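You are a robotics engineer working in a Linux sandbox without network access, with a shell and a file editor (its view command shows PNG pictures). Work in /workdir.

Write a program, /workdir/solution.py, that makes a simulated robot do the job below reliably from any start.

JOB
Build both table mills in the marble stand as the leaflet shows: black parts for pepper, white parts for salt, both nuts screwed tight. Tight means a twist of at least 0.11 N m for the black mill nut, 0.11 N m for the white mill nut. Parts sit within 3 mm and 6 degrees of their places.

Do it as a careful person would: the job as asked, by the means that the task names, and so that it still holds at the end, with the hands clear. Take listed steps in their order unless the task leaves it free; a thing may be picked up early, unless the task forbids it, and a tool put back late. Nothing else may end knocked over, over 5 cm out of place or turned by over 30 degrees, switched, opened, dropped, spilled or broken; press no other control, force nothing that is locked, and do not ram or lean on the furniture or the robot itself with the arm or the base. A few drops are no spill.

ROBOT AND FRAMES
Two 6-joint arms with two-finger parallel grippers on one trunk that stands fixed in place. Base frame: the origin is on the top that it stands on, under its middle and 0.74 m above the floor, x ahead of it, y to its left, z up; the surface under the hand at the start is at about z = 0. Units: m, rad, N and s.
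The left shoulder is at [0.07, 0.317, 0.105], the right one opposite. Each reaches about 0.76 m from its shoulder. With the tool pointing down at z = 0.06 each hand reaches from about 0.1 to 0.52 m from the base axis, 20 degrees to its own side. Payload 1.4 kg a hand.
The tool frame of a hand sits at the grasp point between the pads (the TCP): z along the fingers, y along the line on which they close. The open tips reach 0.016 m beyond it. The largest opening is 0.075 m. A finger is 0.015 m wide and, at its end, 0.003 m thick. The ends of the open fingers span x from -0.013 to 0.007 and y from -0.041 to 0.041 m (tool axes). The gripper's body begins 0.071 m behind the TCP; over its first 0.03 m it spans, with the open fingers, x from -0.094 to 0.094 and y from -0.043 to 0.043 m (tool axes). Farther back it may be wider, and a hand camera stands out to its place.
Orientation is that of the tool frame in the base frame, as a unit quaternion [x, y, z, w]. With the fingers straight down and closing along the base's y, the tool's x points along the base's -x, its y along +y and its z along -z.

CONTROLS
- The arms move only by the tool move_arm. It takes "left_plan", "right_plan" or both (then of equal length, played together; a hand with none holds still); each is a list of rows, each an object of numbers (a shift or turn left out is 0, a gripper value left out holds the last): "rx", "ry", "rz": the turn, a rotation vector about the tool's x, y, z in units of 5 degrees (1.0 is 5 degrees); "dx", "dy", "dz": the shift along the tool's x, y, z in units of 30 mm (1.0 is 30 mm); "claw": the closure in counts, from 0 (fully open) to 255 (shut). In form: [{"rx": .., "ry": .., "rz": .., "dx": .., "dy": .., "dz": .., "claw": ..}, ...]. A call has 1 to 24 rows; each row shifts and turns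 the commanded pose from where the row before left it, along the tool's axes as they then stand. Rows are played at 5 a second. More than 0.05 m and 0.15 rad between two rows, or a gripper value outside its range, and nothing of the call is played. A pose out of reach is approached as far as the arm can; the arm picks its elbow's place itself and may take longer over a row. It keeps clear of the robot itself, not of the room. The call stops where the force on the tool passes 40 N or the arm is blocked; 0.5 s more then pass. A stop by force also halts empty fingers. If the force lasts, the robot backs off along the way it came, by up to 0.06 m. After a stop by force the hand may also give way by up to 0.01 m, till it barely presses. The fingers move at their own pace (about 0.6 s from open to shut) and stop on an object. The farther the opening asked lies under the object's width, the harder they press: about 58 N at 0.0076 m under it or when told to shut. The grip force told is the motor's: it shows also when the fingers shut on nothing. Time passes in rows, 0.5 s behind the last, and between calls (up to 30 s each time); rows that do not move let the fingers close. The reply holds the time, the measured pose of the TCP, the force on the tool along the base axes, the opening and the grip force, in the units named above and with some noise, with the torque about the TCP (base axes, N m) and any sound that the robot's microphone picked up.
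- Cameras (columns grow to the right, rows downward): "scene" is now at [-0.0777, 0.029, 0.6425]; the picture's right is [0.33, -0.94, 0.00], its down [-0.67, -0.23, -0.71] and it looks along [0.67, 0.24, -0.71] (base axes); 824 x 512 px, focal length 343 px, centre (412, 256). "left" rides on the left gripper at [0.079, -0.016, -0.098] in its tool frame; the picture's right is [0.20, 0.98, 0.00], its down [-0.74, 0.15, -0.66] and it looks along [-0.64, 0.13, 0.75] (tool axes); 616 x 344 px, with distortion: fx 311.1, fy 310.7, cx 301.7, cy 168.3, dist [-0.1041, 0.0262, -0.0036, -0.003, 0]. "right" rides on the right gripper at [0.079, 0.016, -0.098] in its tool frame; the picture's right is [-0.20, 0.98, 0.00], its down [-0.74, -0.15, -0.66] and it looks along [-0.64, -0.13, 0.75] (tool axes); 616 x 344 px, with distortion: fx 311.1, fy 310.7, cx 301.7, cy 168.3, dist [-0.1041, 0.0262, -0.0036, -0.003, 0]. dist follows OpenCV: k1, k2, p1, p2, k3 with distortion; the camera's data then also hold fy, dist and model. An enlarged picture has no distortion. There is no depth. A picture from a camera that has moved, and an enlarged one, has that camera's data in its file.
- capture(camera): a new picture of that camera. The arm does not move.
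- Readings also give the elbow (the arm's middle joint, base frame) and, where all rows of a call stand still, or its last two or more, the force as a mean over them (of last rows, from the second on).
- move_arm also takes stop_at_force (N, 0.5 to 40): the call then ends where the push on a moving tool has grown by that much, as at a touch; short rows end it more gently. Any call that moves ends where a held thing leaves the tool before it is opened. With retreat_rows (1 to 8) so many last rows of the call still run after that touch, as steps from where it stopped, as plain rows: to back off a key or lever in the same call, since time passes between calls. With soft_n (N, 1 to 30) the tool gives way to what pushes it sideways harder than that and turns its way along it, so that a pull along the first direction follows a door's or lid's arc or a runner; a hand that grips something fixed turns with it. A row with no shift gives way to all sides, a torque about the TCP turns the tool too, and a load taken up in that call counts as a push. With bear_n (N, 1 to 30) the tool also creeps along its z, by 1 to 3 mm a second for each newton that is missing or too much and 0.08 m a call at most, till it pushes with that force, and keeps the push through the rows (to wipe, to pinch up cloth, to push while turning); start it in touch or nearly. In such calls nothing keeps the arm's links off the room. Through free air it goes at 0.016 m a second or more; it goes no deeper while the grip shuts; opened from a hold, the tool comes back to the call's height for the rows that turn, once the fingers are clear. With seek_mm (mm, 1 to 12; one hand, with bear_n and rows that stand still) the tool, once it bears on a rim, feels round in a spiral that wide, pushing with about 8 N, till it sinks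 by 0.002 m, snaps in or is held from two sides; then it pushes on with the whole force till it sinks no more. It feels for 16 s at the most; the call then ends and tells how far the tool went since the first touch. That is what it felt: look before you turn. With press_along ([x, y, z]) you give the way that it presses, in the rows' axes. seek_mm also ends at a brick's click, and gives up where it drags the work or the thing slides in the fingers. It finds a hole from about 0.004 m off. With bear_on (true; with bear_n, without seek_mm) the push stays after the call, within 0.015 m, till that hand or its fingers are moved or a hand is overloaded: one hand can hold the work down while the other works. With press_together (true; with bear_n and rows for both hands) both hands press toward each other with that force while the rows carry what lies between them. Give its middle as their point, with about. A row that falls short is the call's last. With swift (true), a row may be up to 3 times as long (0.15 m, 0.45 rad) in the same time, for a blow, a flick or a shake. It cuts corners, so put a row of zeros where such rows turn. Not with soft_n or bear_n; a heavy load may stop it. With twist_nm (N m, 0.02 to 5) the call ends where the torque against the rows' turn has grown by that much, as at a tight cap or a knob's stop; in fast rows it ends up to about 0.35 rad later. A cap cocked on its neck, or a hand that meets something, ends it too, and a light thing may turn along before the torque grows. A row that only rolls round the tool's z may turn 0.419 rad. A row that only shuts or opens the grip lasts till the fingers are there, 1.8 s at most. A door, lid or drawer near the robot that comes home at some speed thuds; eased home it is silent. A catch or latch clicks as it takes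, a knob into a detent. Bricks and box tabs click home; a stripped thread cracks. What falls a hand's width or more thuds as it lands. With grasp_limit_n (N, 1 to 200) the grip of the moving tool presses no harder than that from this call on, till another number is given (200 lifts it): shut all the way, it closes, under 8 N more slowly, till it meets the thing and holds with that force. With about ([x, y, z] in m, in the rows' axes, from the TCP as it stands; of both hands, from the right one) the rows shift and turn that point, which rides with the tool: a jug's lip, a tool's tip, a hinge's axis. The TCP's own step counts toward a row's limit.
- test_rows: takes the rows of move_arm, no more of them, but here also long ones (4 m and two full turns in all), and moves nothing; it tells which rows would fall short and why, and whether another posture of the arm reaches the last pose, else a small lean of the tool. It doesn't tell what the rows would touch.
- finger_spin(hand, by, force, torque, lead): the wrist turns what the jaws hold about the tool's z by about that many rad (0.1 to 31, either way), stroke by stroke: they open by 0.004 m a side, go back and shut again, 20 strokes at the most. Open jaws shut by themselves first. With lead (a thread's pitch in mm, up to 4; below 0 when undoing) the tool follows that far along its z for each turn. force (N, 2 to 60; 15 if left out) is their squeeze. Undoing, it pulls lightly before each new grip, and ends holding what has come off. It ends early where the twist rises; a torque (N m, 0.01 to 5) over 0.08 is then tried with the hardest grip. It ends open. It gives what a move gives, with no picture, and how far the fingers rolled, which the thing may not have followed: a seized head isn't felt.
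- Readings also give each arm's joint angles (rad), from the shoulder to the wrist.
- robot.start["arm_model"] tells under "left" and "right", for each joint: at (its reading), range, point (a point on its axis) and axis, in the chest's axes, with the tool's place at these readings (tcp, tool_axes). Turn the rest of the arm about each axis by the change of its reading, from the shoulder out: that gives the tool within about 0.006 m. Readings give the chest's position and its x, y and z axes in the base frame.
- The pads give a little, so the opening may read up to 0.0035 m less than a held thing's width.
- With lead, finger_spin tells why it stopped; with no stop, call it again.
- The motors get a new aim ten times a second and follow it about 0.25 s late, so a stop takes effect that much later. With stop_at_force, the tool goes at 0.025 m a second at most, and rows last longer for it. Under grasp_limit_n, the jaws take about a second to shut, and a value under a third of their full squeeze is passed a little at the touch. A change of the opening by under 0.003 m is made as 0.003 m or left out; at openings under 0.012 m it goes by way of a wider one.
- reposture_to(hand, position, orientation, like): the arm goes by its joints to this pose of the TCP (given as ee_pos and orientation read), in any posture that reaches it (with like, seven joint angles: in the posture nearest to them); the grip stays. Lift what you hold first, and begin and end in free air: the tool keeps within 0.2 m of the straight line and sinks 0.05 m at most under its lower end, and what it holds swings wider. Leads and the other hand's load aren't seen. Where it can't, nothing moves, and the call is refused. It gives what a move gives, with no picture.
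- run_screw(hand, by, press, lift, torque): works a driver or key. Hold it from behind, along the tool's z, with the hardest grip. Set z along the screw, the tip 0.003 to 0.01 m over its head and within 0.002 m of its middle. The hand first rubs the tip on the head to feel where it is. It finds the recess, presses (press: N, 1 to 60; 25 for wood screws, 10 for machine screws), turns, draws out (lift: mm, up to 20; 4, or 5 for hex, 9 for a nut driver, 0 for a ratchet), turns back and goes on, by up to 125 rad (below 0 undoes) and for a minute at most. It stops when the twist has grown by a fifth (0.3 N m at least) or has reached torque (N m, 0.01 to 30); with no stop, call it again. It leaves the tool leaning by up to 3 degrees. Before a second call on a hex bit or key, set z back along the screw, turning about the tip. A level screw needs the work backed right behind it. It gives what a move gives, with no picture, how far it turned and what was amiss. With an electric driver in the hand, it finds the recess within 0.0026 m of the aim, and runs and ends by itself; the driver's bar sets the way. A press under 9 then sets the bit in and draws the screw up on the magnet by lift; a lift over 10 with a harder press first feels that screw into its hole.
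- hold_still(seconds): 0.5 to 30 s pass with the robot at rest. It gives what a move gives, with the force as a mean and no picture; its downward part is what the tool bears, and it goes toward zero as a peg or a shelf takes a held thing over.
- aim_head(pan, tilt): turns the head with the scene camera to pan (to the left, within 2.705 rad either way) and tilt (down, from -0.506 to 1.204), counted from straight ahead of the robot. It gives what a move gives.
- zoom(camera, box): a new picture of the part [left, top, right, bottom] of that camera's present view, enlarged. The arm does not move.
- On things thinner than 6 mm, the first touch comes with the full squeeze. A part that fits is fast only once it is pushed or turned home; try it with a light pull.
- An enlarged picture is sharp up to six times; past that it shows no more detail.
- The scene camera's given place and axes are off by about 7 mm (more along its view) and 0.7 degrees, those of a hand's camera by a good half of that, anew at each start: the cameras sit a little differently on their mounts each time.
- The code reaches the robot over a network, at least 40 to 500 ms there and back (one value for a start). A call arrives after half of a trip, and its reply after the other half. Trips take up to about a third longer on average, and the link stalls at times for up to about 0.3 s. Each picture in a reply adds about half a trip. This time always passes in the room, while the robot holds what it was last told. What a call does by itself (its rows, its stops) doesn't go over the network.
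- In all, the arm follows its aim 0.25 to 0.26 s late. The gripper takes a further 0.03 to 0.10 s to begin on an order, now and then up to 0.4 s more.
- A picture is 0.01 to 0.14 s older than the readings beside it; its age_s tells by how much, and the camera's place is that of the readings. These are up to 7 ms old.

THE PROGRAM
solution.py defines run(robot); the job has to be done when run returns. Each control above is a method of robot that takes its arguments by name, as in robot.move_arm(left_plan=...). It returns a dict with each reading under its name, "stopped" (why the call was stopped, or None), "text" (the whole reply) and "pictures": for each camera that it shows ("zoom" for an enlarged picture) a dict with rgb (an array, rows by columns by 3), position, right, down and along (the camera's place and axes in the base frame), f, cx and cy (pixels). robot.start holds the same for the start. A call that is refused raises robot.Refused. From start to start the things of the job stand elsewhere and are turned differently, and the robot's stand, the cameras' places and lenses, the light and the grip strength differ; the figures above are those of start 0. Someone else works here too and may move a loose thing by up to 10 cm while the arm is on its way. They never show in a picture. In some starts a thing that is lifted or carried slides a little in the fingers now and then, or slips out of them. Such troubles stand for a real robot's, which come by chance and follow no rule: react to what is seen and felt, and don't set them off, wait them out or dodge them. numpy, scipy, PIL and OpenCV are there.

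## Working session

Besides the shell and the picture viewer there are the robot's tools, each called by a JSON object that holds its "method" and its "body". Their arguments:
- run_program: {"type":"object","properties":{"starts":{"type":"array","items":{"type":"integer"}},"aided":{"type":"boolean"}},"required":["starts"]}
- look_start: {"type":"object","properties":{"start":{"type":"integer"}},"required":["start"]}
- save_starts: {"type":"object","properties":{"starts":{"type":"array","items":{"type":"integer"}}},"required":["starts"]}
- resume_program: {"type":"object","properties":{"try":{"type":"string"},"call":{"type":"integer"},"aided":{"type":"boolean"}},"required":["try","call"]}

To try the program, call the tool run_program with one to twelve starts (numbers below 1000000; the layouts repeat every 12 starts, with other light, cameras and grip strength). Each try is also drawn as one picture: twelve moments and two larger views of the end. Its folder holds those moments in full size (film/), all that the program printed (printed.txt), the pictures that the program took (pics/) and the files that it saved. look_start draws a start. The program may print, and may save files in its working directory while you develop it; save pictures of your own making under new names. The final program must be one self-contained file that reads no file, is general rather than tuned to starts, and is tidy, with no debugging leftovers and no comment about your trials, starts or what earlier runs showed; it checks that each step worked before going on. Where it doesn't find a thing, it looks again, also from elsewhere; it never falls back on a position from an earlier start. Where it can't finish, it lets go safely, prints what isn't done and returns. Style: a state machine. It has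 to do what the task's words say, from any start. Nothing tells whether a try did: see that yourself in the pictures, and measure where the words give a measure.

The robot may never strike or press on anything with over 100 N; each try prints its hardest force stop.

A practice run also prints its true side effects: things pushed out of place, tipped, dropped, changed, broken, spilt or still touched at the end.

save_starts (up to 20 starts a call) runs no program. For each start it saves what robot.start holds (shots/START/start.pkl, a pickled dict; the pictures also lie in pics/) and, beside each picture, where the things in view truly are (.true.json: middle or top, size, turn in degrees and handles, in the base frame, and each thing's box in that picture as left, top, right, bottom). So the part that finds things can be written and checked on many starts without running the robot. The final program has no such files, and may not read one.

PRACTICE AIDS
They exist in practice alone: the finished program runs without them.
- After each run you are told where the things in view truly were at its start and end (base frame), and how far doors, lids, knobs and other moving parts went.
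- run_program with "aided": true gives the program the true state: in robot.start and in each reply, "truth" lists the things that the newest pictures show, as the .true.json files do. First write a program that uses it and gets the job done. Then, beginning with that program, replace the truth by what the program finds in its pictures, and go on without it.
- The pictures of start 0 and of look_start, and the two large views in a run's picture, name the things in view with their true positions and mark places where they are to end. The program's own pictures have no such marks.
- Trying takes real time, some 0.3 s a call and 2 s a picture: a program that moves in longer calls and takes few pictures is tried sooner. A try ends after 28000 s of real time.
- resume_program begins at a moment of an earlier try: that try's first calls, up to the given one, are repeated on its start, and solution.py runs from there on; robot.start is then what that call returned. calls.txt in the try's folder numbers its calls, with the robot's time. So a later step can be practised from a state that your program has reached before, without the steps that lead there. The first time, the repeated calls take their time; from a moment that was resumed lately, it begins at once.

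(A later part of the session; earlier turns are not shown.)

{"method": "run_program", "body": {"starts": [108,109,110,111,112,113,114,115,116]}}

```text
start 108: the program ran to its end; ended at 1773 s after 1071 calls; force stops 0; side effects: none; picture: runs/046_start108/film.png
truly, at the start (base frame, m): marble mill stand middle [0.369, 0.289, 0.013], turned -86.0 degrees; peppercorn jar middle [0.52, -0.117, 0.074], turned 154.0 degrees; mill spring middle [0.138, 0.457, 0.008], turned 65.0 degrees; black grinding ring middle [0.351, 0.465, 0.012], turned -31.0 degrees; black grinding cone middle [0.281, 0.469, 0.01], turned 119.0 degrees; steel mill crown middle [0.451, 0.103, 0.025], turned 59.0 degrees; rock salt jar middle [0.335, 0.073, 0.074], turned -123.0 degrees; mill spring middle [0.487, 0.372, 0.008], turned -167.0 degrees; white grinding ring middle [0.574, 0.466, 0.012], turned 4.0 degrees; white grinding cone middle [0.421, 0.439, 0.01], turned -165.0 degrees; steel mill crown middle [0.47, 0.013, 0.025], turned 148.0 degrees; black mill nut middle [0.473, 0.509, 0.009], turned -36.0 degrees; white mill nut middle [0.479, 0.214, 0.009], turned -27.0 degrees; red crossbar middle [0.4, -0.3, 0.021], turned 0.0 degrees; bar rest middle [0.4, -0.255, 0.007], turned 0.0 degrees; funnel bridge middle [0.4, -0.215, 0.018], turned 0.0 degrees
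truly, at the end (base frame, m): marble mill stand middle [0.37, 0.289, 0.013], turned -86.0 degrees; peppercorn jar middle [0.376, 0.346, 0.086], turned -52.0 degrees; mill spring middle [0.375, 0.346, 0.116], turned 34.0 degrees; black grinding cone middle [0.376, 0.345, 0.134], turned 107.0 degrees; steel mill crown middle [0.383, 0.235, 0.127], turned 143.0 degrees; rock salt jar middle [0.383, 0.236, 0.086], turned -17.0 degrees; white grinding ring middle [0.383, 0.236, 0.12], turned 106.0 degrees; steel mill crown middle [0.376, 0.345, 0.127], turned -114.0 degrees; black mill nut middle [0.376, 0.346, 0.16], turned 10.0 degrees; white mill nut middle [0.383, 0.236, 0.16], turned 3.0 degrees
the jar of the pepper mill is in place
the jar of the salt mill is in place
the spring of the pepper mill is in place
the spring of the salt mill is in place
the ring of the pepper mill is in place
the ring of the salt mill is in place
the cone of the pepper mill is in place
the cone of the salt mill is in place
the crown of the pepper mill is in place
the crown of the salt mill is in place
the nut of the pepper mill is in place
the nut of the pepper mill is tight
the nut of the salt mill is in place
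the nut of the salt mill is tight
both mills are built

start 109: the program ran to its end; ended at 1460 s after 1327 calls; force stops 0; side effects: none; picture: runs/046_start109/film.png
truly, at the start (base frame, m): marble mill stand middle [0.312, 0.384, 0.013], turned -88.0 degrees; peppercorn jar middle [0.242, 0.067, 0.074], turned -109.0 degrees; mill spring middle [0.375, 0.201, 0.008], turned 155.0 degrees; black grinding ring middle [0.216, 0.576, 0.012], turned -27.0 degrees; black grinding cone middle [0.235, 0.187, 0.01], turned -142.0 degrees; steel mill crown middle [0.332, 0.037, 0.025], turned -16.0 degrees; rock salt jar middle [0.148, 0.178, 0.074], turned 73.0 degrees; mill spring middle [0.14, 0.485, 0.008], turned 35.0 degrees; white grinding ring middle [0.413, 0.468, 0.012], turned 43.0 degrees; white grinding cone middle [0.294, 0.238, 0.01], turned 167.0 degrees; steel mill crown middle [0.333, 0.143, 0.025], turned 11.0 degrees; black mill nut middle [0.325, 0.584, 0.009], turned -145.0 degrees; white mill nut middle [0.447, 0.168, 0.009], turned 34.0 degrees; red crossbar middle [0.35, -0.25, 0.021], turned 0.0 degrees; black thumb nut middle [0.415, -0.38, 0.009], turned -180.0 degrees; bar rest middle [0.35, -0.205, 0.007], turned 0.0 degrees
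truly, at the end (base frame, m): marble mill stand middle [0.312, 0.384, 0.013], turned -88.0 degrees; peppercorn jar middle [0.319, 0.441, 0.086], turned -176.0 degrees; mill spring middle [0.323, 0.329, 0.116], turned -154.0 degrees; steel mill crown middle [0.323, 0.329, 0.127], turned 34.0 degrees; rock salt jar middle [0.323, 0.329, 0.086], turned 100.0 degrees; white grinding ring middle [0.324, 0.329, 0.12], turned 100.0 degrees; steel mill crown middle [0.318, 0.44, 0.127], turned -33.0 degrees; black mill nut middle [0.319, 0.441, 0.16], turned 113.0 degrees; white mill nut middle [0.487, 0.232, 0.009], turned -20.0 degrees
the jar of the pepper mill is in place
the jar of the salt mill is in place
the spring of the pepper mill is in place
the spring of the salt mill is in place
the ring of the pepper mill is in place
the ring of the salt mill is in place
pick: the black cone was lost from sight
the cone of the pepper mill is in place
the cone of the salt mill is in place
the crown of the pepper mill is in place
the crown of the salt mill is in place
the nut of the pepper mill is in place
the nut of the pepper mill is tight
pick: the left hand got no hold of the white nut
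pick: the fingers did not get round the white nut
pick: the fingers did not get round the white nut
pick: the left hand got no hold of the white nut
pick: the fingers did not get round the white nut
pick: the right hand got no hold of the white nut
pick: the fingers did not get round the white nut
pick: the left hand got no hold of the white nut
choose: neither hand can get at the white nut
choose: neither hand can get at the white nut
choose: neither hand can get at the white nut
choose: neither hand can get at the white nut
choose: neither hand can get at the white nut
choose: neither hand can get at the white nut
choose: neither hand can get at the white nut
choose: neither hand can get at the white nut
choose: neither hand can get at the white nut
choose: neither hand can get at the white nut
choose: neither hand can get at the white nut
choose: neither hand can get at the white nut
choose: neither hand can get at the white nut
choose: neither hand can get at the white nut
choose: neither hand can get at the white nut
not done: the salt mill lacks its nut

start 110: the program ran to its end; ended at 2035 s after 1326 calls; force stops 0; side effects: none; picture: runs/046_start110/film.png
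truly, at the start (base frame, m): marble mill stand middle [0.304, 0.42, 0.013], turned -92.0 degrees; peppercorn jar middle [0.406, 0.322, 0.074], turned -6.0 degrees; mill spring middle [0.357, 0.159, 0.008], turned -17.0 degrees; black grinding ring middle [0.275, 0.624, 0.012], turned -71.0 degrees; black grinding cone middle [0.127, 0.495, 0.01], turned -115.0 degrees; steel mill crown middle [0.31, 0.053, 0.025], turned -144.0 degrees; rock salt jar middle [0.137, -0.029, 0.074], turned 165.0 degrees; mill spring middle [0.56, 0.514, 0.008], turned 93.0 degrees; white grinding ring middle [0.35, 0.582, 0.012], turned -179.0 degrees; white grinding cone middle [0.393, 0.078, 0.01], turned -159.0 degrees; steel mill crown middle [0.338, 0.236, 0.025], turned 138.0 degrees; white mill nut middle [0.414, 0.225, 0.009], turned 76.0 degrees; red crossbar middle [0.35, -0.25, 0.021], turned 0.0 degrees; black thumb nut middle [0.415, -0.38, 0.009], turned -180.0 degrees; bar rest middle [0.35, -0.205, 0.007], turned 0.0 degrees; funnel bridge middle [0.35, -0.165, 0.018], turned 0.0 degrees
truly, at the end (base frame, m): marble mill stand middle [0.305, 0.42, 0.013], turned -92.0 degrees; peppercorn jar middle [0.316, 0.476, 0.086], turned -80.0 degrees; black grinding ring middle [0.315, 0.476, 0.12], turned -140.0 degrees; black grinding cone middle [0.317, 0.476, 0.134], turned 104.0 degrees; steel mill crown middle [0.317, 0.476, 0.127], turned -147.0 degrees; rock salt jar middle [0.312, 0.366, 0.086], turned 101.0 degrees; mill spring middle [0.312, 0.366, 0.116], turned -75.0 degrees; white grinding ring middle [0.312, 0.367, 0.12], turned 11.0 degrees; steel mill crown middle [0.312, 0.366, 0.127], turned -59.0 degrees; black mill nut middle [0.316, 0.476,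 0.16], turned 129.0 degrees; white mill nut middle [0.312, 0.366, 0.16], turned -27.0 degrees
the jar of the pepper mill is in place
the jar of the salt mill is in place
the spring of the pepper mill is in place
choose: neither hand can get at the steel spring
choose: neither hand can get at the steel spring
choose: neither hand can get at the steel spring
choose: neither hand can get at the steel spring
the spring of the salt mill is in place
the ring of the pepper mill is in place
the ring of the salt mill is in place
the cone of the pepper mill is in place
the cone of the salt mill is in place
the crown of the pepper mill is in place
the crown of the salt mill is in place
pick: the black nut is not where it was seen
the nut of the salt mill is in place
the nut of the salt mill is tight
the nut of the pepper mill is in place
the nut of the pepper mill is tight
both mills are built

start 111: the program ran to its end; ended at 1165 s after 929 calls; force stops 0; side effects: none; picture: runs/046_start111/film.png
truly, at the start (base frame, m): marble mill stand middle [0.368, 0.299, 0.013], turned -89.0 degrees; peppercorn jar middle [0.404, 0.023, 0.074], turned 116.0 degrees; mill spring middle [0.451, 0.374, 0.008], turned -151.0 degrees; black grinding ring middle [0.417, 0.106, 0.012], turned -120.0 degrees; black grinding cone middle [0.407, 0.441, 0.01], turned -131.0 degrees; steel mill crown middle [0.558, -0.094, 0.025], turned -149.0 degrees; rock salt jar middle [0.208, 0.096, 0.074], turned -10.0 degrees; mill spring middle [0.292, 0.373, 0.008], turned 109.0 degrees; white grinding ring middle [0.142, 0.427, 0.012], turned -114.0 degrees; steel mill crown middle [0.315, 0.092, 0.025], turned 99.0 degrees; white mill nut middle [0.397, -0.076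, 0.009], turned 50.0 degrees; red crossbar middle [0.4, -0.3, 0.021], turned 0.0 degrees; bar rest middle [0.4, -0.255, 0.007], turned 0.0 degrees; funnel bridge middle [0.4, -0.215, 0.018], turned 0.0 degrees; black thumb nut middle [0.465, -0.43, 0.009], turned -180.0 degrees; red press base middle [0.35, -0.465, 0.097], turned -90.0 degrees
truly, at the end (base frame, m): marble mill stand middle [0.368, 0.299, 0.013], turned -89.0 degrees; peppercorn jar middle [0.377, 0.355, 0.086], turned 46.0 degrees; mill spring middle [0.378, 0.245, 0.116], turned 167.0 degrees; black grinding ring middle [0.376, 0.355, 0.12], turned 172.0 degrees; black grinding cone middle [0.377, 0.355, 0.134], turned -175.0 degrees; steel mill crown middle [0.378, 0.244, 0.127], turned -174.0 degrees; rock salt jar middle [0.378, 0.245, 0.086], turned -47.0 degrees; steel mill crown middle [0.376, 0.355, 0.127], turned 44.0 degrees; black mill nut middle [0.377, 0.355, 0.16], turned 42.0 degrees; white mill nut middle [0.378, 0.245, 0.16], turned 21.0 degrees
the jar of the pepper mill is in place
the jar of the salt mill is in place
the spring of the pepper mill is in place
the spring of the salt mill is in place
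the ring of the pepper mill is in place
the ring of the salt mill is in place
the cone of the pepper mill is in place
the cone of the salt mill is in place
the crown of the pepper mill is in place
the crown of the salt mill is in place
the nut of the pepper mill is in place
the nut of the pepper mill is tight
the nut of the salt mill is in place
the nut of the salt mill is tight
both mills are built

start 112: the program ran to its end; ended at 1325 s after 1234 calls; force stops 0; side effects: none; picture: runs/046_start112/film.png
truly, at the start (base frame, m): marble mill stand middle [0.338, 0.267, 0.013], turned -91.0 degrees; peppercorn jar middle [0.152, 0.009, 0.074], turned -17.0 degrees; mill spring middle [0.327, 0.04, 0.008], turned 61.0 degrees; black grinding ring middle [0.466, 0.256, 0.012], turned 56.0 degrees; black grinding cone middle [0.435, 0.351, 0.01], turned -29.0 degrees; steel mill crown middle [0.226, -0.203, 0.025], turned -3.0 degrees; rock salt jar middle [0.461, -0.208, 0.074], turned -94.0 degrees; mill spring middle [0.411, 0.414, 0.008], turned -139.0 degrees; white grinding ring middle [0.157, 0.236, 0.012], turned 41.0 degrees; steel mill crown middle [0.402, 0.102, 0.025], turned 177.0 degrees; black mill nut middle [0.31, 0.421, 0.009], turned -99.0 degrees; white mill nut middle [0.492, 0.396, 0.009], turned -48.0 degrees; funnel bridge middle [0.4, -0.315, 0.018], turned 0.0 degrees; bar rest middle [0.4, -0.355, 0.007], turned 0.0 degrees; red crossbar middle [0.4, -0.4, 0.021], turned 0.0 degrees; mill parts board middle [0.245, 0.235, 0.01], turned -90.0 degrees
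truly, at the end (base frame, m): marble mill stand middle [0.338, 0.267, 0.013], turned -91.0 degrees; peppercorn jar middle [0.348, 0.323, 0.086], turned 14.0 degrees; black grinding ring middle [0.349, 0.323, 0.12], turned -34.0 degrees; black grinding cone middle [0.349, 0.323, 0.134], turned -19.0 degrees; steel mill crown middle [0.348, 0.323, 0.127], turned 30.0 degrees; rock salt jar middle [0.347, 0.213, 0.086], turned -33.0 degrees; mill spring middle [0.347, 0.213, 0.116], turned -172.0 degrees; steel mill crown middle [0.347, 0.213, 0.127], turned 166.0 degrees; black mill nut middle [0.348, 0.323, 0.16], turned -165.0 degrees; white mill nut middle [0.347, 0.213, 0.16], turned -58.0 degrees
the jar of the pepper mill is in place
fit_in: the jar keeps catching on the salt mill
the jar of the salt mill is in place
the spring of the pepper mill is in place
the spring of the salt mill is in place
the ring of the pepper mill is in place
the ring of the salt mill is in place
the cone of the pepper mill is in place
the cone of the salt mill is in place
the crown of the pepper mill is in place
the crown of the salt mill is in place
the nut of the pepper mill is in place
the nut of the pepper mill is tight
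the nut of the salt mill is in place
the nut of the salt mill is tight
both mills are built

start 113: the program ran to its end; ended at 1224 s after 883 calls; force stops 0; side effects: none; picture: runs/046_start113/film.png
truly, at the start (base frame, m): marble mill stand middle [0.29, 0.274, 0.013], turned -93.0 degrees; peppercorn jar middle [0.39, 0.026, 0.074], turned 3.0 degrees; mill spring middle [0.302, 0.082, 0.008], turned 33.0 degrees; black grinding ring middle [0.346, 0.527, 0.012], turned -144.0 degrees; black grinding cone middle [0.567, 0.394, 0.01], turned 140.0 degrees; steel mill crown middle [0.15, -0.104, 0.025], turned -178.0 degrees; rock salt jar middle [0.06, 0.128, 0.074], turned -156.0 degrees; mill spring middle [0.251, 0.133, 0.008], turned 84.0 degrees; white grinding ring middle [0.246, 0.496, 0.012], turned 103.0 degrees; steel mill crown middle [0.146, 0.045, 0.025], turned -81.0 degrees; black mill nut middle [0.399, 0.281, 0.009], turned -88.0 degrees; white mill nut middle [0.357, -0.045, 0.009], turned 75.0 degrees; funnel bridge middle [0.35, -0.265, 0.018], turned 0.0 degrees; red crossbar middle [0.35, -0.35, 0.021], turned 0.0 degrees; bar rest middle [0.35, -0.305, 0.007], turned 0.0 degrees; black thumb nut middle [0.415, -0.48, 0.009], turned -180.0 degrees
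truly, at the end (base frame, m): marble mill stand middle [0.291, 0.274, 0.013], turned -93.0 degrees; peppercorn jar middle [0.301, 0.33, 0.086], turned -63.0 degrees; black grinding ring middle [0.3, 0.329, 0.12], turned 20.0 degrees; black grinding cone middle [0.3, 0.33, 0.134], turned 26.0 degrees; steel mill crown middle [0.3, 0.33, 0.127], turned 150.0 degrees; rock salt jar middle [0.297, 0.219, 0.086], turned 158.0 degrees; steel mill crown middle [0.297, 0.219, 0.127], turned -124.0 degrees; black mill nut middle [0.301, 0.33, 0.16], turned 133.0 degrees; white mill nut middle [0.297, 0.219, 0.16], turned 34.0 degrees
the jar of the pepper mill is in place
the jar of the salt mill is in place
the spring of the pepper mill is in place
the spring of the salt mill is in place
the ring of the pepper mill is in place
the ring of the salt mill is in place
the cone of the pepper mill is in place
the cone of the salt mill is in place
the crown of the pepper mill is in place
the crown of the salt mill is in place
the nut of the pepper mill is in place
the nut of the pepper mill is tight
the nut of the salt mill is in place
the nut of the salt mill is tight
both mills are built

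start 114: the program ran to its end; ended at 698 s after 907 calls; force stops 0; side effects: none; picture: runs/046_start114/film.png
truly, at the start (base frame, m): marble mill stand middle [0.395, 0.281, 0.013], turned 92.0 degrees; peppercorn jar middle [0.456, -0.12, 0.074], turned 90.0 degrees; mill spring middle [0.238, 0.095, 0.017], turned -112.0 degrees; black grinding ring middle [0.436, -0.045, 0.012], turned 68.0 degrees; black grinding cone middle [0.125, 0.014, 0.01], turned -112.0 degrees; steel mill crown middle [0.493, -0.294, 0.025], turned 43.0 degrees; rock salt jar middle [0.276, -0.214, 0.074], turned 151.0 degrees; mill spring middle [0.483, 0.184, 0.008], turned 120.0 degrees; white grinding ring middle [0.524, 0.258, 0.012], turned 119.0 degrees; white grinding cone middle [0.105, 0.143, 0.01], turned 12.0 degrees; steel mill crown middle [0.326, 0.047, 0.025], turned 95.0 degrees; black mill nut middle [0.138, 0.237, 0.009], turned -56.0 degrees; white mill nut middle [0.263, -0.009, 0.009], turned -8.0 degrees; funnel bridge middle [0.4, -0.415, 0.018], turned 0.0 degrees; bar rest middle [0.4, -0.455, 0.007], turned 0.0 degrees; mill parts board middle [0.256, 0.184, 0.01], turned -91.0 degrees
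truly, at the end (base frame, m): marble mill stand middle [0.395, 0.281, 0.013], turned 92.0 degrees; peppercorn jar middle [0.39, 0.226, 0.086], turned 100.0 degrees; mill spring middle [0.386, 0.335, 0.116], turned -106.0 degrees; black grinding ring middle [0.436, -0.045, 0.012], turned 68.0 degrees; black grinding cone middle [0.125, 0.014, 0.01], turned -112.0 degrees; steel mill crown middle [0.493, -0.294, 0.025], turned 43.0 degrees; rock salt jar middle [0.386, 0.335, 0.086], turned -138.0 degrees; mill spring middle [0.389, 0.226, 0.116], turned 100.0 degrees; white grinding ring middle [0.538, 0.241, 0.012], turned 136.0 degrees; white grinding cone middle [0.105, 0.143, 0.01], turned 12.0 degrees; steel mill crown middle [0.326, 0.047, 0.025], turned 95.0 degrees; black mill nut middle [0.138, 0.237, 0.009], turned -56.0 degrees; white mill nut middle [0.263, -0.009, 0.009], turned -8.0 degrees
the jar of the salt mill is in place
the jar of the pepper mill is in place
fit_in: the spring does not come in line with the salt mill
the spring of the salt mill is in place
the spring of the pepper mill is in place
choose: neither hand can get at the white ring
choose: neither hand can get at the white ring
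pick: the white ring is not where it was seen
choose: neither hand can get at the white ring
choose: neither hand can get at the white ring
choose: neither hand can get at the white ring
choose: neither hand can get at the white ring
choose: neither hand can get at the white ring
choose: neither hand can get at the white ring
choose: neither hand can get at the white ring
choose: neither hand can get at the white ring
choose: neither hand can get at the white ring
choose: neither hand can get at the white ring
choose: neither hand can get at the white ring
choose: neither hand can get at the white ring
choose: neither hand can get at the white ring
choose: neither hand can get at the white ring
choose: neither hand can get at the white ring
choose: neither hand can get at the white ring
choose: neither hand can get at the white ring
choose: neither hand can get at the white ring
choose: neither hand can get at the white ring
not done: the pepper mill lacks its ring, cone, crown, nut
not done: the salt mill lacks its ring, cone, crown, nut

start 115: the program ran to its end; ended at 1702 s after 1284 calls; force stops 0; side effects: none; picture: runs/046_start115/film.png
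truly, at the start (base frame, m): marble mill stand middle [0.298, 0.165, 0.013], turned -86.0 degrees; peppercorn jar middle [0.372, -0.311, 0.074], turned -87.0 degrees; mill spring middle [0.153, -0.142, 0.008], turned -138.0 degrees; black grinding ring middle [0.182, -0.01, 0.012], turned 141.0 degrees; black grinding cone middle [0.245, 0.37, 0.01], turned 9.0 degrees; steel mill crown middle [0.516, -0.348, 0.025], turned -107.0 degrees; rock salt jar middle [0.32, -0.203, 0.074], turned -126.0 degrees; mill spring middle [0.434, 0.099, 0.008], turned -103.0 degrees; white grinding ring middle [0.444, 0.256, 0.012], turned 126.0 degrees; white grinding cone middle [0.296, -0.297, 0.01], turned 10.0 degrees; steel mill crown middle [0.406, 0.032, 0.025], turned -177.0 degrees; black mill nut middle [0.402, 0.192, 0.009], turned 132.0 degrees; white mill nut middle [0.531, 0.309, 0.009], turned 131.0 degrees; funnel bridge middle [0.35, -0.415, 0.018], turned 0.0 degrees; bar rest middle [0.35, -0.455, 0.007], turned 0.0 degrees; red crossbar middle [0.35, -0.5, 0.021], turned 0.0 degrees
truly, at the end (base frame, m): marble mill stand middle [0.299, 0.165, 0.013], turned -86.0 degrees; peppercorn jar middle [0.304, 0.22, 0.086], turned 98.0 degrees; steel mill crown middle [0.312, 0.111, 0.127], turned 176.0 degrees; rock salt jar middle [0.312, 0.111, 0.086], turned 85.0 degrees; mill spring middle [0.304, 0.221, 0.116], turned 68.0 degrees; white grinding ring middle [0.313, 0.111, 0.12], turned -63.0 degrees; steel mill crown middle [0.304, 0.22, 0.127], turned -95.0 degrees; black mill nut middle [0.304, 0.22, 0.16], turned -52.0 degrees; white mill nut middle [0.312, 0.111, 0.16], turned -57.0 degrees
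the jar of the pepper mill is in place
the jar of the salt mill is in place
fit_in: the spring has turned in the fingers
deliver: the left arm stopped in row 1 (left hand): the held thing left the tool
the spring of the pepper mill is in place
the spring of the salt mill is in place
the ring of the pepper mill is in place
the ring of the salt mill is in place
the cone of the pepper mill is in place
the cone of the salt mill is in place
the crown of the pepper mill is in place
the crown of the salt mill is in place
the nut of the pepper mill is in place
the nut of the pepper mill is tight
the nut of the salt mill is in place
the nut of the salt mill is tight
both mills are built

start 116: the program ran to its end; ended at 1280 s after 985 calls; force stops 0; side effects: none; picture: runs/046_start116/film.png
truly, at the start (base frame, m): marble mill stand middle [0.412, 0.259, 0.013], turned -122.0 degrees; peppercorn jar middle [0.455, -0.009, 0.074], turned -128.0 degrees; mill spring middle [0.27, 0.062, 0.006], turned 26.0 degrees; black grinding ring middle [0.216, 0.347, 0.012], turned -115.0 degrees; black grinding cone middle [0.571, 0.346, 0.01], turned 92.0 degrees; steel mill crown middle [0.46, -0.116, 0.025], turned 2.0 degrees; rock salt jar middle [0.146, -0.013, 0.074], turned 91.0 degrees; mill spring middle [0.184, 0.26, 0.017], turned -70.0 degrees; white grinding ring middle [0.275, 0.412, 0.012], turned -28.0 degrees; white grinding cone middle [0.185, -0.191, 0.01], turned -79.0 degrees; steel mill crown middle [0.244, -0.291, 0.025], turned -5.0 degrees; black mill nut middle [0.385, 0.08, 0.009], turned -74.0 degrees; white mill nut middle [0.326, -0.057, 0.009], turned -21.0 degrees; funnel bridge middle [0.4, -0.365, 0.018], turned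 0.0 degrees; bar rest middle [0.4, -0.405, 0.007], turned 0.0 degrees; red crossbar middle [0.4, -0.45, 0.021], turned 0.0 degrees
truly, at the end (base frame, m): marble mill stand middle [0.413, 0.259, 0.013], turned -122.0 degrees; peppercorn jar middle [0.45, 0.303, 0.086], turned 70.0 degrees; black grinding cone middle [0.449, 0.303, 0.134], turned -81.0 degrees; steel mill crown middle [0.449, 0.303, 0.127], turned -141.0 degrees; rock salt jar middle [0.392, 0.209, 0.086], turned 93.0 degrees; steel mill crown middle [0.393, 0.209, 0.127], turned -7.0 degrees; black mill nut middle [0.45, 0.303, 0.16], turned 124.0 degrees; white mill nut middle [0.392, 0.209, 0.16], turned -29.0 degrees
the jar of the pepper mill is in place
the jar of the salt mill is in place
the spring of the pepper mill is in place
the spring of the salt mill is in place
the ring of the pepper mill is in place
the ring of the salt mill is in place
the cone of the pepper mill is in place
the cone of the salt mill is in place
the crown of the pepper mill is in place
the crown of the salt mill is in place
the nut of the pepper mill is in place
the nut of the pepper mill is tight
the nut of the salt mill is in place
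the nut of the salt mill is tight
both mills are built
```

```bash
cd /workdir/dev; cat p8_pick.py
```

```text
# ---------------------------------------------------------------------------------- picking and putting down

# How high over a part's underside the fingertips take it.
HOLDS = {"jar": 0.076, "spring": 0.011, "ring": 0.012, "cone": 0.009, "crown": 0.025, "nut": 0.005}
# The tilts from which a part rights itself.
TOPPLES = {"jar": 0.25, "spring": 0.55, "ring": 0.8, "cone": 0.5, "crown": 0.65, "nut": 0.8}
GRIP_FORCE = 30
# Heights of a part's underside over the well's floor: where it may catch on its way in, each with the
# play that it has there; and where it is let go.
GATES = {"jar": [(0.014, 1.2 * MM)], "spring": [(0.148, 1.5 * MM), (0.140, 0.7 * MM)],
         "ring": [(0.148, 4 * MM), (0.102, 0.95 * MM)], "cone": [(0.148, 1.5 * MM), (0.140, 0.6 * MM)],
         "crown": [(0.148, 4 * MM), (0.103, 1.2 * MM), (0.096, 0.7 * MM)], "nut": [(0.149, 1.2 * MM)]}
HOVERS = {kind: gates[0][0] + 0.025 for kind, gates in GATES.items()}
RELEASES = {"jar": 0.0, "spring": 0.112, "ring": 0.096, "cone": 0.120, "crown": 0.090, "nut": 0.146}


class Gone(Trouble):
    """A part is not where it was thought to be."""


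def table_leans(kind, hold):
    """The leans at which the hand can stand a part on the table that it holds at this height of it."""
    return np.arange(-0.5, 0.62 + 7.5 * (hold if kind == "jar" else SHAPES[kind].height / 2), 0.05)


def holds_on(thing):
    """The stretches of a part's height where the fingertips may take it; None for taking it by its ends."""
    height = thing.shape.height
    if thing.lying and thing.kind == "jar":
        return [(0.03, 0.078), (0.122, 0.138)]      # its body and its shaft
    if thing.lying:
        return [(height / 2,) * 2] + [None] * (thing.kind != "spring")
    return [(HOLDS[thing.kind] if thing.upright else height - HOLDS["nut" if height < 0.03 else thing.kind],) * 2]


def borne_out(fit, least):
    """Whether a close look shows the part. A spring's outline is faint, but its coils are full of detail."""
    if fit.shape is SHAPES["spring"]:
        return fit.score > least - 0.1 and fit.detail().mean() > (0.4 if fit.score > least + 0.1 else 0.8)
    return fit.score > least


def lies_after_all(fit):
    """Whether a close look shows a spring lying with one end toward the camera; from afar it seems to stand."""
    middle = fit.pose.on_axis(fit.shape.height / 2)
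    axis = unit((middle - fit.view.eye) * vec(1, 1, 0))
    lying = Pose.along(middle - axis * fit.shape.height / 2, axis)
    return Fit(fit.view, fit.shape, lying, 0.003, vec(0.05, 0.05, 0.3), fit.screens).run().score > fit.score + 0.12


class Grasp:
    """How an arm is to get at a part: with the tool at `pose` to grip it, or to push it from there by `stroke`.

    The hand takes its first look from `back` behind that pose.
    """

    def __init__(self, arm, thing, pose, opening, back, stroke=None):
        self.arm, self.thing, self.pose, self.opening, self.back, self.stroke = arm, thing, pose, opening, back, stroke

    def goal(self):
        """The tool's pose in the arm's readings, going by where this arm last saw the part."""
        return self.thing.sightings.get(self.arm, self.thing.pose) * self.thing.pose.inverse() * self.pose

    def allowed(self, margin=0.0):
        """Whether the robot would make this grasp's moves, even if the part lay off by the margin."""
        self.arm.open(self.opening)
        goal = self.goal()
        shifts = [-goal.axis * self.back * t for t in (1, 0.5, 0)] + [level(angle) * margin for angle in TURNS[::6]]
        shifts += [UP * 0.03] if self.stroke is None else [self.stroke / 2, self.stroke]
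        return self.arm.reaches([goal.shifted(shift) for shift in shifts])


class Picker:
    """Takes parts off the table and puts them down again."""

    STROKES = (0.055, 0.085, 0.12)      # of a push

    def __init__(self, crew):
        self.crew, self.world = crew, crew.world
        self.whim = 0.0     # how much chance has a say in its choices, so that a failure does not repeat itself

    def explore(self, rate, low, high, count):
        """Rates random points of a box, then more around the cheapest; gives the best free ones of unlike tool axes.

        `rate` takes an array for each of the box's sides; it gives arrays: cost, whether free, tool axes, and more.
        """
        points = self.crew.chance.uniform(low, high, (count, len(low)))
        ratings = rate(*points.T)
        for spread in (0.05, 0.02):
            seeds = points[np.argsort(ratings[0])[:25]].repeat(12, axis=0)
            more = np.clip(self.crew.chance.normal(seeds, spread * np.subtract(high, low)), low, high)
            points, ratings = np.vstack([points, more]), [np.concatenate(pair) for pair in zip(ratings, rate(*more.T))]
        cost, free, R, *rest = ratings
        free, chosen = np.nonzero(free)[0], []
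        while len(free) and len(chosen) < 30:
            best = free[np.argmin(cost[free])]
            chosen.append([values[best] for values in (cost, R, *rest)])
            free = free[norm((R[free] - R[best]).reshape(-1, 9)) > 0.2]
        return chosen

    def leans_over(self, mill, kind, leans):
        """Which of these leans leave the left hand enough ways to bring a part over its mill."""
        steps = np.arange(0.1, 0.71, 0.05)
        R = pointing(*grid(TURNS, steps))
        tips = mill.well + UP * (HOLDS[kind] + HOVERS[kind])
        slack = self.crew.left.chain.solve(tips - R @ TIPS, R)[1].reshape(len(TURNS), -1)
        return np.interp(leans, steps, (slack > 0.15).sum(axis=0), left=0, right=0) >= (7 if kind == "nut" else 3)

    def planner_for(self, arm, thing, opening):
        """A planner for work at this part, and the height of what the part rests on.

        The robot's own limits go by the arm's readings, so they are shifted by as much as these are off there.
        """
        floor = max(thing.pose.point(thing.shape.corners)[:, 2].min(), 0.0)
        under = [slab for slab, least in ((BOARD, 0.005), (STAND, 0.02)) if floor > least]
        planner = self.crew.planner(arm, opening, without=[thing] + under)
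        off = thing.middle - thing.middle_for(arm)
        planner.chain = Chain(arm.chain.side, off)
        planner.solids += [(shape, pose.shifted(off)) for shape, pose in World.KEEP_OUT if arm in thing.sightings]
        return planner, floor

    @staticmethod
    def unseen(arm, thing, p, R, solids):
        """For each pose of the tool, the share of the part that is hidden from the hand's camera."""
        eyes = p + R @ arm.camera.place
        solids = [(shape, pose) for shape, pose in solids if shape.gap(pose, thing.middle[None])[0] < 0.2]
        points = thing.middle + circle(0, 0, 0.003, thing.shape.radius + 0.003)[:40:10]
        return np.mean([any_hides(solids, eyes, point) for point in points], axis=0)

    def grasps(self, arm, thing, mill, holds, cramped):
        """This arm's best free grasps, as (cost, Grasp); each fits the part in or serves toward that.

        For a `cramped` place, the fingers open less, the hand may lean any way and it comes nearer for its first look.
        """
        shape, kind, axis = thing.shape, thing.kind, thing.pose.axis
        endwise, holds = holds is None, holds or (shape.height / 2,) * 2
        width, tall = shape.height if endwise else shape.width_at(holds[0]), kind == "jar" and thing.upright
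        opening, back = min(width + (0.012 if cramped else 0.02), WIDEST), 0.055 if cramped and not tall else 0.08
        planner, floor = self.planner_for(arm, thing, opening)
        by_shaft, screens = bool(width < shape.radius), planner.solids
        planner.solids = screens + [(JAR_BODY, thing.pose)] * by_shaft

        def rate(yaw, lean, side, hold):
            R = pointing(bearing(axis) + np.pi * ((yaw > 0) + endwise / 2) if thing.lying else yaw, lean, side)
            depth = (shape.radius - 0.001 - 0.008 * np.abs(np.sin(lean))) / np.cos(lean)
            depth = np.clip(depth, 0, 0.012) * thing.lying
            tips = thing.pose.p + axis * hold[:, None] + R[..., 2] * depth[:, None]
            if thing.upright:
                cost = np.abs(lean - 0.35) + 1.5 * ~(self.leans_over(mill, kind, lean) & (arm is self.crew.left))
            elif endwise:
                cost = 4 + np.abs(lean - 0.3)
            else:
                up = -np.einsum("nij,i->nj", R, axis)
                wanted = np.arctan2(up[:, 0], up[:, 2])[:, None] + np.pi * np.arange(1 + shape.reversible)
                tilt = vec(*(np.abs(wrap(row[:, None] - table_leans(kind, height))).min()
                             for row, height in zip(wanted, hold)))
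                cost = 3 * tilt + 1.5 * (tilt > TOPPLES[kind]) + by_shaft
                cost += 0.6 * (thing.lying & shape.reversible & (lean < 0))
            lower_tip = tips[:, 2] - floor - opening / 2 * np.abs(np.sin(side))
            p = tips + UP * np.maximum(0.003 * cramped - lower_tip, 0)[:, None] - R @ TIPS
            ways = [p - R[..., 2] * back * t for t in np.linspace(0, 1, 5)] + [p + UP * 0.03]
            q, slack, room = planner.judge(np.stack(ways, axis=1), R[:, None], floor)
            cost += planner.discomfort(slack, room) + 0.25 * np.abs(q[:, 0, 5]) + 3 * np.abs(side) + 0.5 * cramped
            cost += sum(1.5 * np.exp(-norm((R - other).reshape(-1, 9)) ** 2) for other in thing.shunned)
            free = room > -0.003
            cost[free] += 2 * sum(self.unseen(arm, thing, ways[k][free], R[free], screens) for k in (0, 4))
            return cost, free, R, p

        least = 0.5 if tall else -0.8 if cramped else 0.1 if thing.upright else -0.5
        most, sway = (0.8, 0.5 * (not tall)) if cramped else (0.65, 0.0)
        low, high = (-np.pi, least, -sway, holds[0]), (np.pi, most, sway, holds[1])
        found = self.explore(rate, low, high, 2400 if cramped else 400)
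        return [(cost, Grasp(arm, thing, Pose(p, R), opening, back)) for cost, R, p in found]

    def awkwardness(self, points):
        """How far these points lie from where a hand works best."""
        return np.min([np.abs(norm(points - arm.chain.base) - 0.33) for arm in self.crew.arms], axis=0)

    def push_offs(self, arm, thing):
        """This arm's best pushes with shut fingers that get a part more into the open, as (cost, Grasp)."""
        planner, floor = self.planner_for(arm, thing, 0.0)
        strokes = np.array([level(angle) * length for angle in TURNS for length in self.STROKES])
        body = thing.pose.point(filling(thing.shape)[:, :3])
        centre = thing.pose.on_axis(min(thing.shape.height / 2, 0.045))
        paths = body + (strokes[:, None] * np.linspace(0, 1, 10)[:, None])[:, :, None]
        space = clearance(planner.solids, paths, 0.003, most=0.06)
        useful = (space.min(axis=1) > min(space[0, 0], 0.002) - 0.002) & (space[:, -1] > min(space[0, 0] + 0.008, 0.05))
        useful &= self.awkwardness(centre + strokes) < max(self.awkwardness(centre) - 0.01, 0.17)
        strokes, space = strokes[useful], space[useful, -1]
        if not len(strokes):
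            return []

        def rate(number, yaw, lean, side, gap, aside):
            number = np.minimum(number.astype(int), len(strokes) - 1)
            stroke, way, R = strokes[number], unit(strokes[number]), pointing(yaw, lean, side)
            gap = gap + ((centre - body) @ way.T).max(axis=0)
            behind = np.cross(UP, way) * aside[:, None] * thing.shape.radius - way * gap[:, None]
            p = at_height(centre, floor + 0.006) + behind - R @ TIPS
            stations = [p - R[..., 2] * back for back in (0.06, 0.04, 0.02)]
            stations += [p + stroke * t for t in np.linspace(0, 1, 6)]
            q, slack, room = planner.judge(np.stack(stations, axis=1), R[:, None], floor)
            on_part = clearance([(thing.shape, thing.pose)], *planner.chain.balls(q[:, :4], planner.carried))
            free = (room > -0.003) & (on_part.min(axis=1) > 0)
            cost = planner.discomfort(slack, room) + 10 * ~free + 2 * np.abs(aside) + np.abs(side)
            cost += 10 * self.awkwardness(centre + stroke) - 40 * space[number] + 15 * norm(stroke)
            cost[free] += 4 * self.unseen(arm, thing, stations[0][free], R[free], planner.solids)
            return cost, free, R, p, stroke

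        low, high = (0, -np.pi, -0.65, -0.95, 0.011, -0.4), (len(strokes), np.pi, 0.65, 0.95, 0.023, 0.4)
        found = self.explore(rate, low, high, 4000)
        return [(cost, Grasp(arm, thing, Pose(p, R), 0.0, 0.06, stroke)) for cost, R, p, stroke in found]

    def choose(self, things, mill):
        """The most promising grasp of one of these parts; a push if none is free or many failed; else None."""
        def rank(offer):
            cost, grasp = offer
            return cost + grasp.thing.tries - grasp.thing.score + self.whim * self.crew.chance.random()

        pairs = list(itertools.product(self.crew.arms, things))
        grasps = (self.grasps(arm, thing, mill, holds, cramped)
                  for arm, thing in pairs for holds in holds_on(thing) for cramped in (False, True))
        pushes = (self.push_offs(arm, thing) for arm, thing in pairs)
        for offers in (pushes, grasps) if min(len(thing.shunned) for thing in things) % 4 == 3 else (grasps, pushes):
            offers = sorted(itertools.chain(*offers), key=rank)
            for margin, (_, grasp) in itertools.product((0.007, 0.002), offers[:50]):
                if grasp.allowed(margin):
                    return grasp
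        return None

    def shove(self, grasp):
        """Pushes a part out of a place where no grasp gets at it."""
        arm, thing = grasp.arm, grasp.thing
        if not self.find(grasp):
            return
        start = grasp.goal()
        arm.settle(start.shifted(-start.axis * 0.03), 0.002)
        if not arm.slide(start, step=0.005, stop_at_force=12):
            arm.slide(start.shifted(grasp.stroke), step=0.004, stop_at_force=12)
        arm.slide(arm.pose.shifted(-arm.pose.axis * 0.06), step=0.01)
        self.world.replace(thing, Thing(thing.kind, thing.colour, thing.pose.shifted(0.7 * grasp.stroke)))

    def look(self, arm, shape, guess, spread, tilt, others=()):
        view = arm.camera.look(guess.point(shape.corners), 1.5 * spread + 0.003)
        return Fit(view, shape, guess, spread, tilt, screens=arm.fingers() + list(others)).run()

    def furniture_by(self, thing, pose):
        """The furniture as placed for an arm that sees this part at this pose."""
        shift = pose.on_axis(thing.shape.height / 2) - thing.middle
        return [(shape, place.shifted(shift)) for shape, place in self.world.furniture()]

    def recognise(self, arm, thing):
        """Finds the part from where the hand waits; it may be of a like kind, or lie otherwise than was thought."""
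        doubt, wire = 0.024 if thing.rough else 0.013, thing.kind == "spring"
        guess = thing.sightings.get(arm, thing.pose)
        view = arm.camera.look(guess.point(thing.shape.corners), 3 * doubt)
        spread = lopsided(thing.middle - view.eye, doubt / 2, doubt)
        first = Fit(view, thing.shape, guess, spread, 0.07, arm.fingers()).run(4)
        view = arm.camera.look(first.pose.point(thing.shape.corners), 0.012 + thing.shape.radius / 2)
        middle = first.pose.on_axis(thing.shape.height / 2)
        screens = arm.fingers() + self.furniture_by(thing, first.pose)
        alike = next(kinds for kinds in Spot.KINDS.values() if thing.kind in kinds)
        kinds = {kind for kind, _ in self.world.wanted() if kind in alike}
        fits = [(thing.kind, Fit(view, thing.shape, first.pose, 0.003, 0.04, screens).run())]
        large, spread = thing.shape.radius > 0.02, lopsided(middle - view.eye, 0.005, 0.004)
        for lying in (False, True):
            if fits[0][1].score > (0.65 if large else 0.8) and lying and not thing.lying and not wire:
                break
            for kind in [thing.kind] if lying or large else sorted(kinds):
                for axis, height in stances(kind, lying):
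                    point = view.on_plane(view.project(middle), middle[2] - thing.rest_height + height)
                    guess = Pose.along(point - axis * SHAPES[kind].height / 2, axis)
                    fit = Fit(view, SHAPES[kind], guess, spread, vec(0.07, 0.07, 0.2), screens)
                    fits.append((kind, fit.run(3 if wire else 1)))
        merits = np.array([fit.evidence + 0.04 * (abs(fit.pose.axis @ thing.pose.axis) > 0.9) for _, fit in fits])
        if wire:    # the right pose of a spring is the one that takes in all its coils
            covered = np.array([fit.detail().sum() for _, fit in fits])
            merits += covered / (covered.max() + 1)
        self.fits = [fits[i] for i in np.argsort(-merits)]  #DBG
        kind, fit = fits[np.argmax(merits)]
        if fit.share < (0.45 if kind != "jar" else 0.3 if fit.score < 0.68 else 0.2) or not borne_out(fit, 0.55):
            raise Gone(f"the {thing} is not where it was seen")
        return Thing(kind, colour_of(fit, [thing.colour]), fit.pose, fit.score)

    def find(self, grasp):
        """Looks at the part from just behind the grasp, notes what it sees and tells whether the grasp still serves."""
        arm, thing = grasp.arm, grasp.thing
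        thing.tries += 0.3
        thing.shunned.append(grasp.pose.R)
        arm.open(grasp.opening)
        goal = grasp.goal()
        self.crew.travel(arm, arm.chain.solve(goal.p - goal.axis * grasp.back, goal.R)[0])
        seen = self.recognise(arm, thing)
        axis = seen.pose.axis * (-1 if seen.shape.reversible and seen.pose.axis @ thing.pose.axis < 0 else 1)
        off, surprise = seen.middle - thing.middle, norm(seen.middle - thing.middle_for(arm))
        same = seen.label == thing.label and angle_between(axis, thing.pose.axis) < 0.4
        if same and norm(off) < (0.015 if thing.rough else 0.06):
            thing.sightings[arm] = thing.pose.turned(turn_onto(thing.pose.axis, axis), thing.middle).shifted(off)
            return surprise < 0.028 and grasp.allowed()
        if seen.among(other for other in self.world.loose if other is not thing and other.colour == seen.colour):
            raise Gone(f"the {thing} was mistaken for the {seen}")
        self.world.replace(thing, seen)
        return False

    def pick(self, grasp):
        """Goes to the part and takes it; tells whether it did."""
        arm, thing = grasp.arm, grasp.thing
        if not self.find(grasp):
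            return False
        thing.opening = grasp.opening
        pose = thing.sightings.pop(arm)
        self.close_in(arm, thing, pose, grasp.pose.inverse() * thing.pose, self.furniture_by(thing, pose))
        self.world.loose.remove(thing)
        arm.slide(arm.pose.shifted(UP * 0.03), step=0.008)
        arm.check_load()
        arm.review_grip()
        return True

    def close_in(self, arm, thing, pose, grip, screens):
        """Steers the open hand, by its camera, until the part lies in it as `grip` says, and shuts it."""
        for back in (0.035, 0.012, 0.0, 0.0, 0.0):
            goal, far = pose * grip.inverse(), back > 0.02
            station = goal.shifted(-goal.axis * back)
            touched = arm.slide(station, step=0.008 if back else 0.004, stop_at_force=None if far else 12)
            fit = self.look(arm, thing.shape, pose, 0.005 if far else 0.003, 0.02, screens)
            if thing.kind == "spring" and thing.upright and lies_after_all(fit):
                raise Trouble(f"the {thing} does not stand as it seemed to")
            if borne_out(fit, 0.45):
                pose = fit.pose
            elif far or touched or not borne_out(fit, 0.3):
                raise Trouble(f"the {thing} was lost from sight")
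            miss = norm(arm.pose.local(pose.on_axis(thing.shape.height / 2)) - grip.on_axis(thing.shape.height / 2))
            if not back and miss < (0.003 if touched or thing.shape.radius > 0.02 else 0.0013):
                break
        if miss > 0.005:
            raise Trouble(f"the fingers did not get round the {thing}")
        arm.take(thing, pose, GRIP_FORCE)

    def resting_place(self, arm):
        """The tool's pose that stands the held part, as upright as it can, on a free spot that suits the left hand.

        A part that is going to topple is turned so that the next grasp can stand it up.
        """
        thing, world = arm.load, self.world
        shape, grip = thing.shape, arm.grip
        spots = np.stack(grid(np.arange(0.16, 0.5, 0.02), np.arange(-0.16, 0.6, 0.02), [0.012]), axis=1)
        reach = norm((spots - self.crew.left.chain.base)[:, :2])
        space = clearance(world.solids(), spots[:, None], shape.radius, most=0.07)
        merit = space - 0.2 * np.abs(reach - 0.33) - 0.05 * norm(spots - arm.pose.p)
        merit[(space < 0.02) | (reach < 0.2) | (reach > 0.5) | (norm(spots - arm.chain.base) > 0.58)] = -1
        order = np.argsort(-merit)[:60:3]
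        leans = table_leans(thing.kind, grip.local(TIPS)[2])
        heights = pointing(0.0, leans)[:, 2] @ grip.axis
        leans = np.r_[leans[np.argsort(-(np.abs(heights) if shape.reversible else heights))[:4]], 0.3]
        number, yaw, lean = grid(order, TURNS[::2], leans)
        R = pointing(yaw, lean)
        axis = R @ grip.axis
        tilt = np.arccos(np.abs(axis[:, 2]) if shape.reversible else axis[:, 2])
        cost = 4 * tilt - 20 * merit[number] + self.whim * self.crew.chance.random(len(R))
        planner, topples = self.crew.planner(arm, thing.opening), tilt > TOPPLES[thing.kind]
        if topples.any():
            tips, worries = spots[number[topples], None] + UP * np.c_[[0.02, 0.05]], []
            for turn, next_lean in ((0.0, -0.5), (np.pi, 0.65)):
                axes = pointing(bearing(axis[topples]) + turn, next_lean)[:, None]
                worries.append(planner.discomfort(*planner.judge(tips - axes @ TIPS, axes)[1:]))
            cost[topples] += 2 + 2 * np.minimum(np.minimum(*worries), 2)
        p = spots[number] - R @ grip.on_axis(shape.height / 2)
        p[:, 2] = -(grip.point(shape.corners) @ R[:, 2].T).min(axis=0)
        ways = np.stack([p, p + UP * 0.025, p - R[..., 2] * 0.06], axis=1)
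        q, slack, room = planner.judge(ways, R[:, None])
        best = np.argmin(cost + planner.discomfort(slack, room) + 0.25 * np.abs(q[:, 0, 5]))
        if room[best] < 0:
            raise Trouble(f"there is no free spot for the {thing}")
        return Pose(p[best], R[best])

    def put_down(self, arm):
        """Stands the held part on the table; if it has turned in the fingers on the way, chooses its place anew."""
        thing = arm.load
        for _ in range(2):
            goal, grip = self.resting_place(arm), arm.grip
            self.crew.travel(arm, arm.chain.solve(goal.p + UP * 0.025, goal.R)[0])
            arm.review_grip()
            if angle_between(grip.axis, arm.grip.axis) < 0.1:
                break
        arm.settle(goal.shifted(UP * 0.014), 0.002)
        arm.slide(goal.shifted(-UP * 0.016), step=0.002, stop_at_force=6)
        thing.pose = arm.pose * arm.grip
        arm.let_go()
        arm.slide(arm.pose.shifted(-arm.pose.axis * 0.06), step=0.01)
        self.world.replace(None, thing)
```

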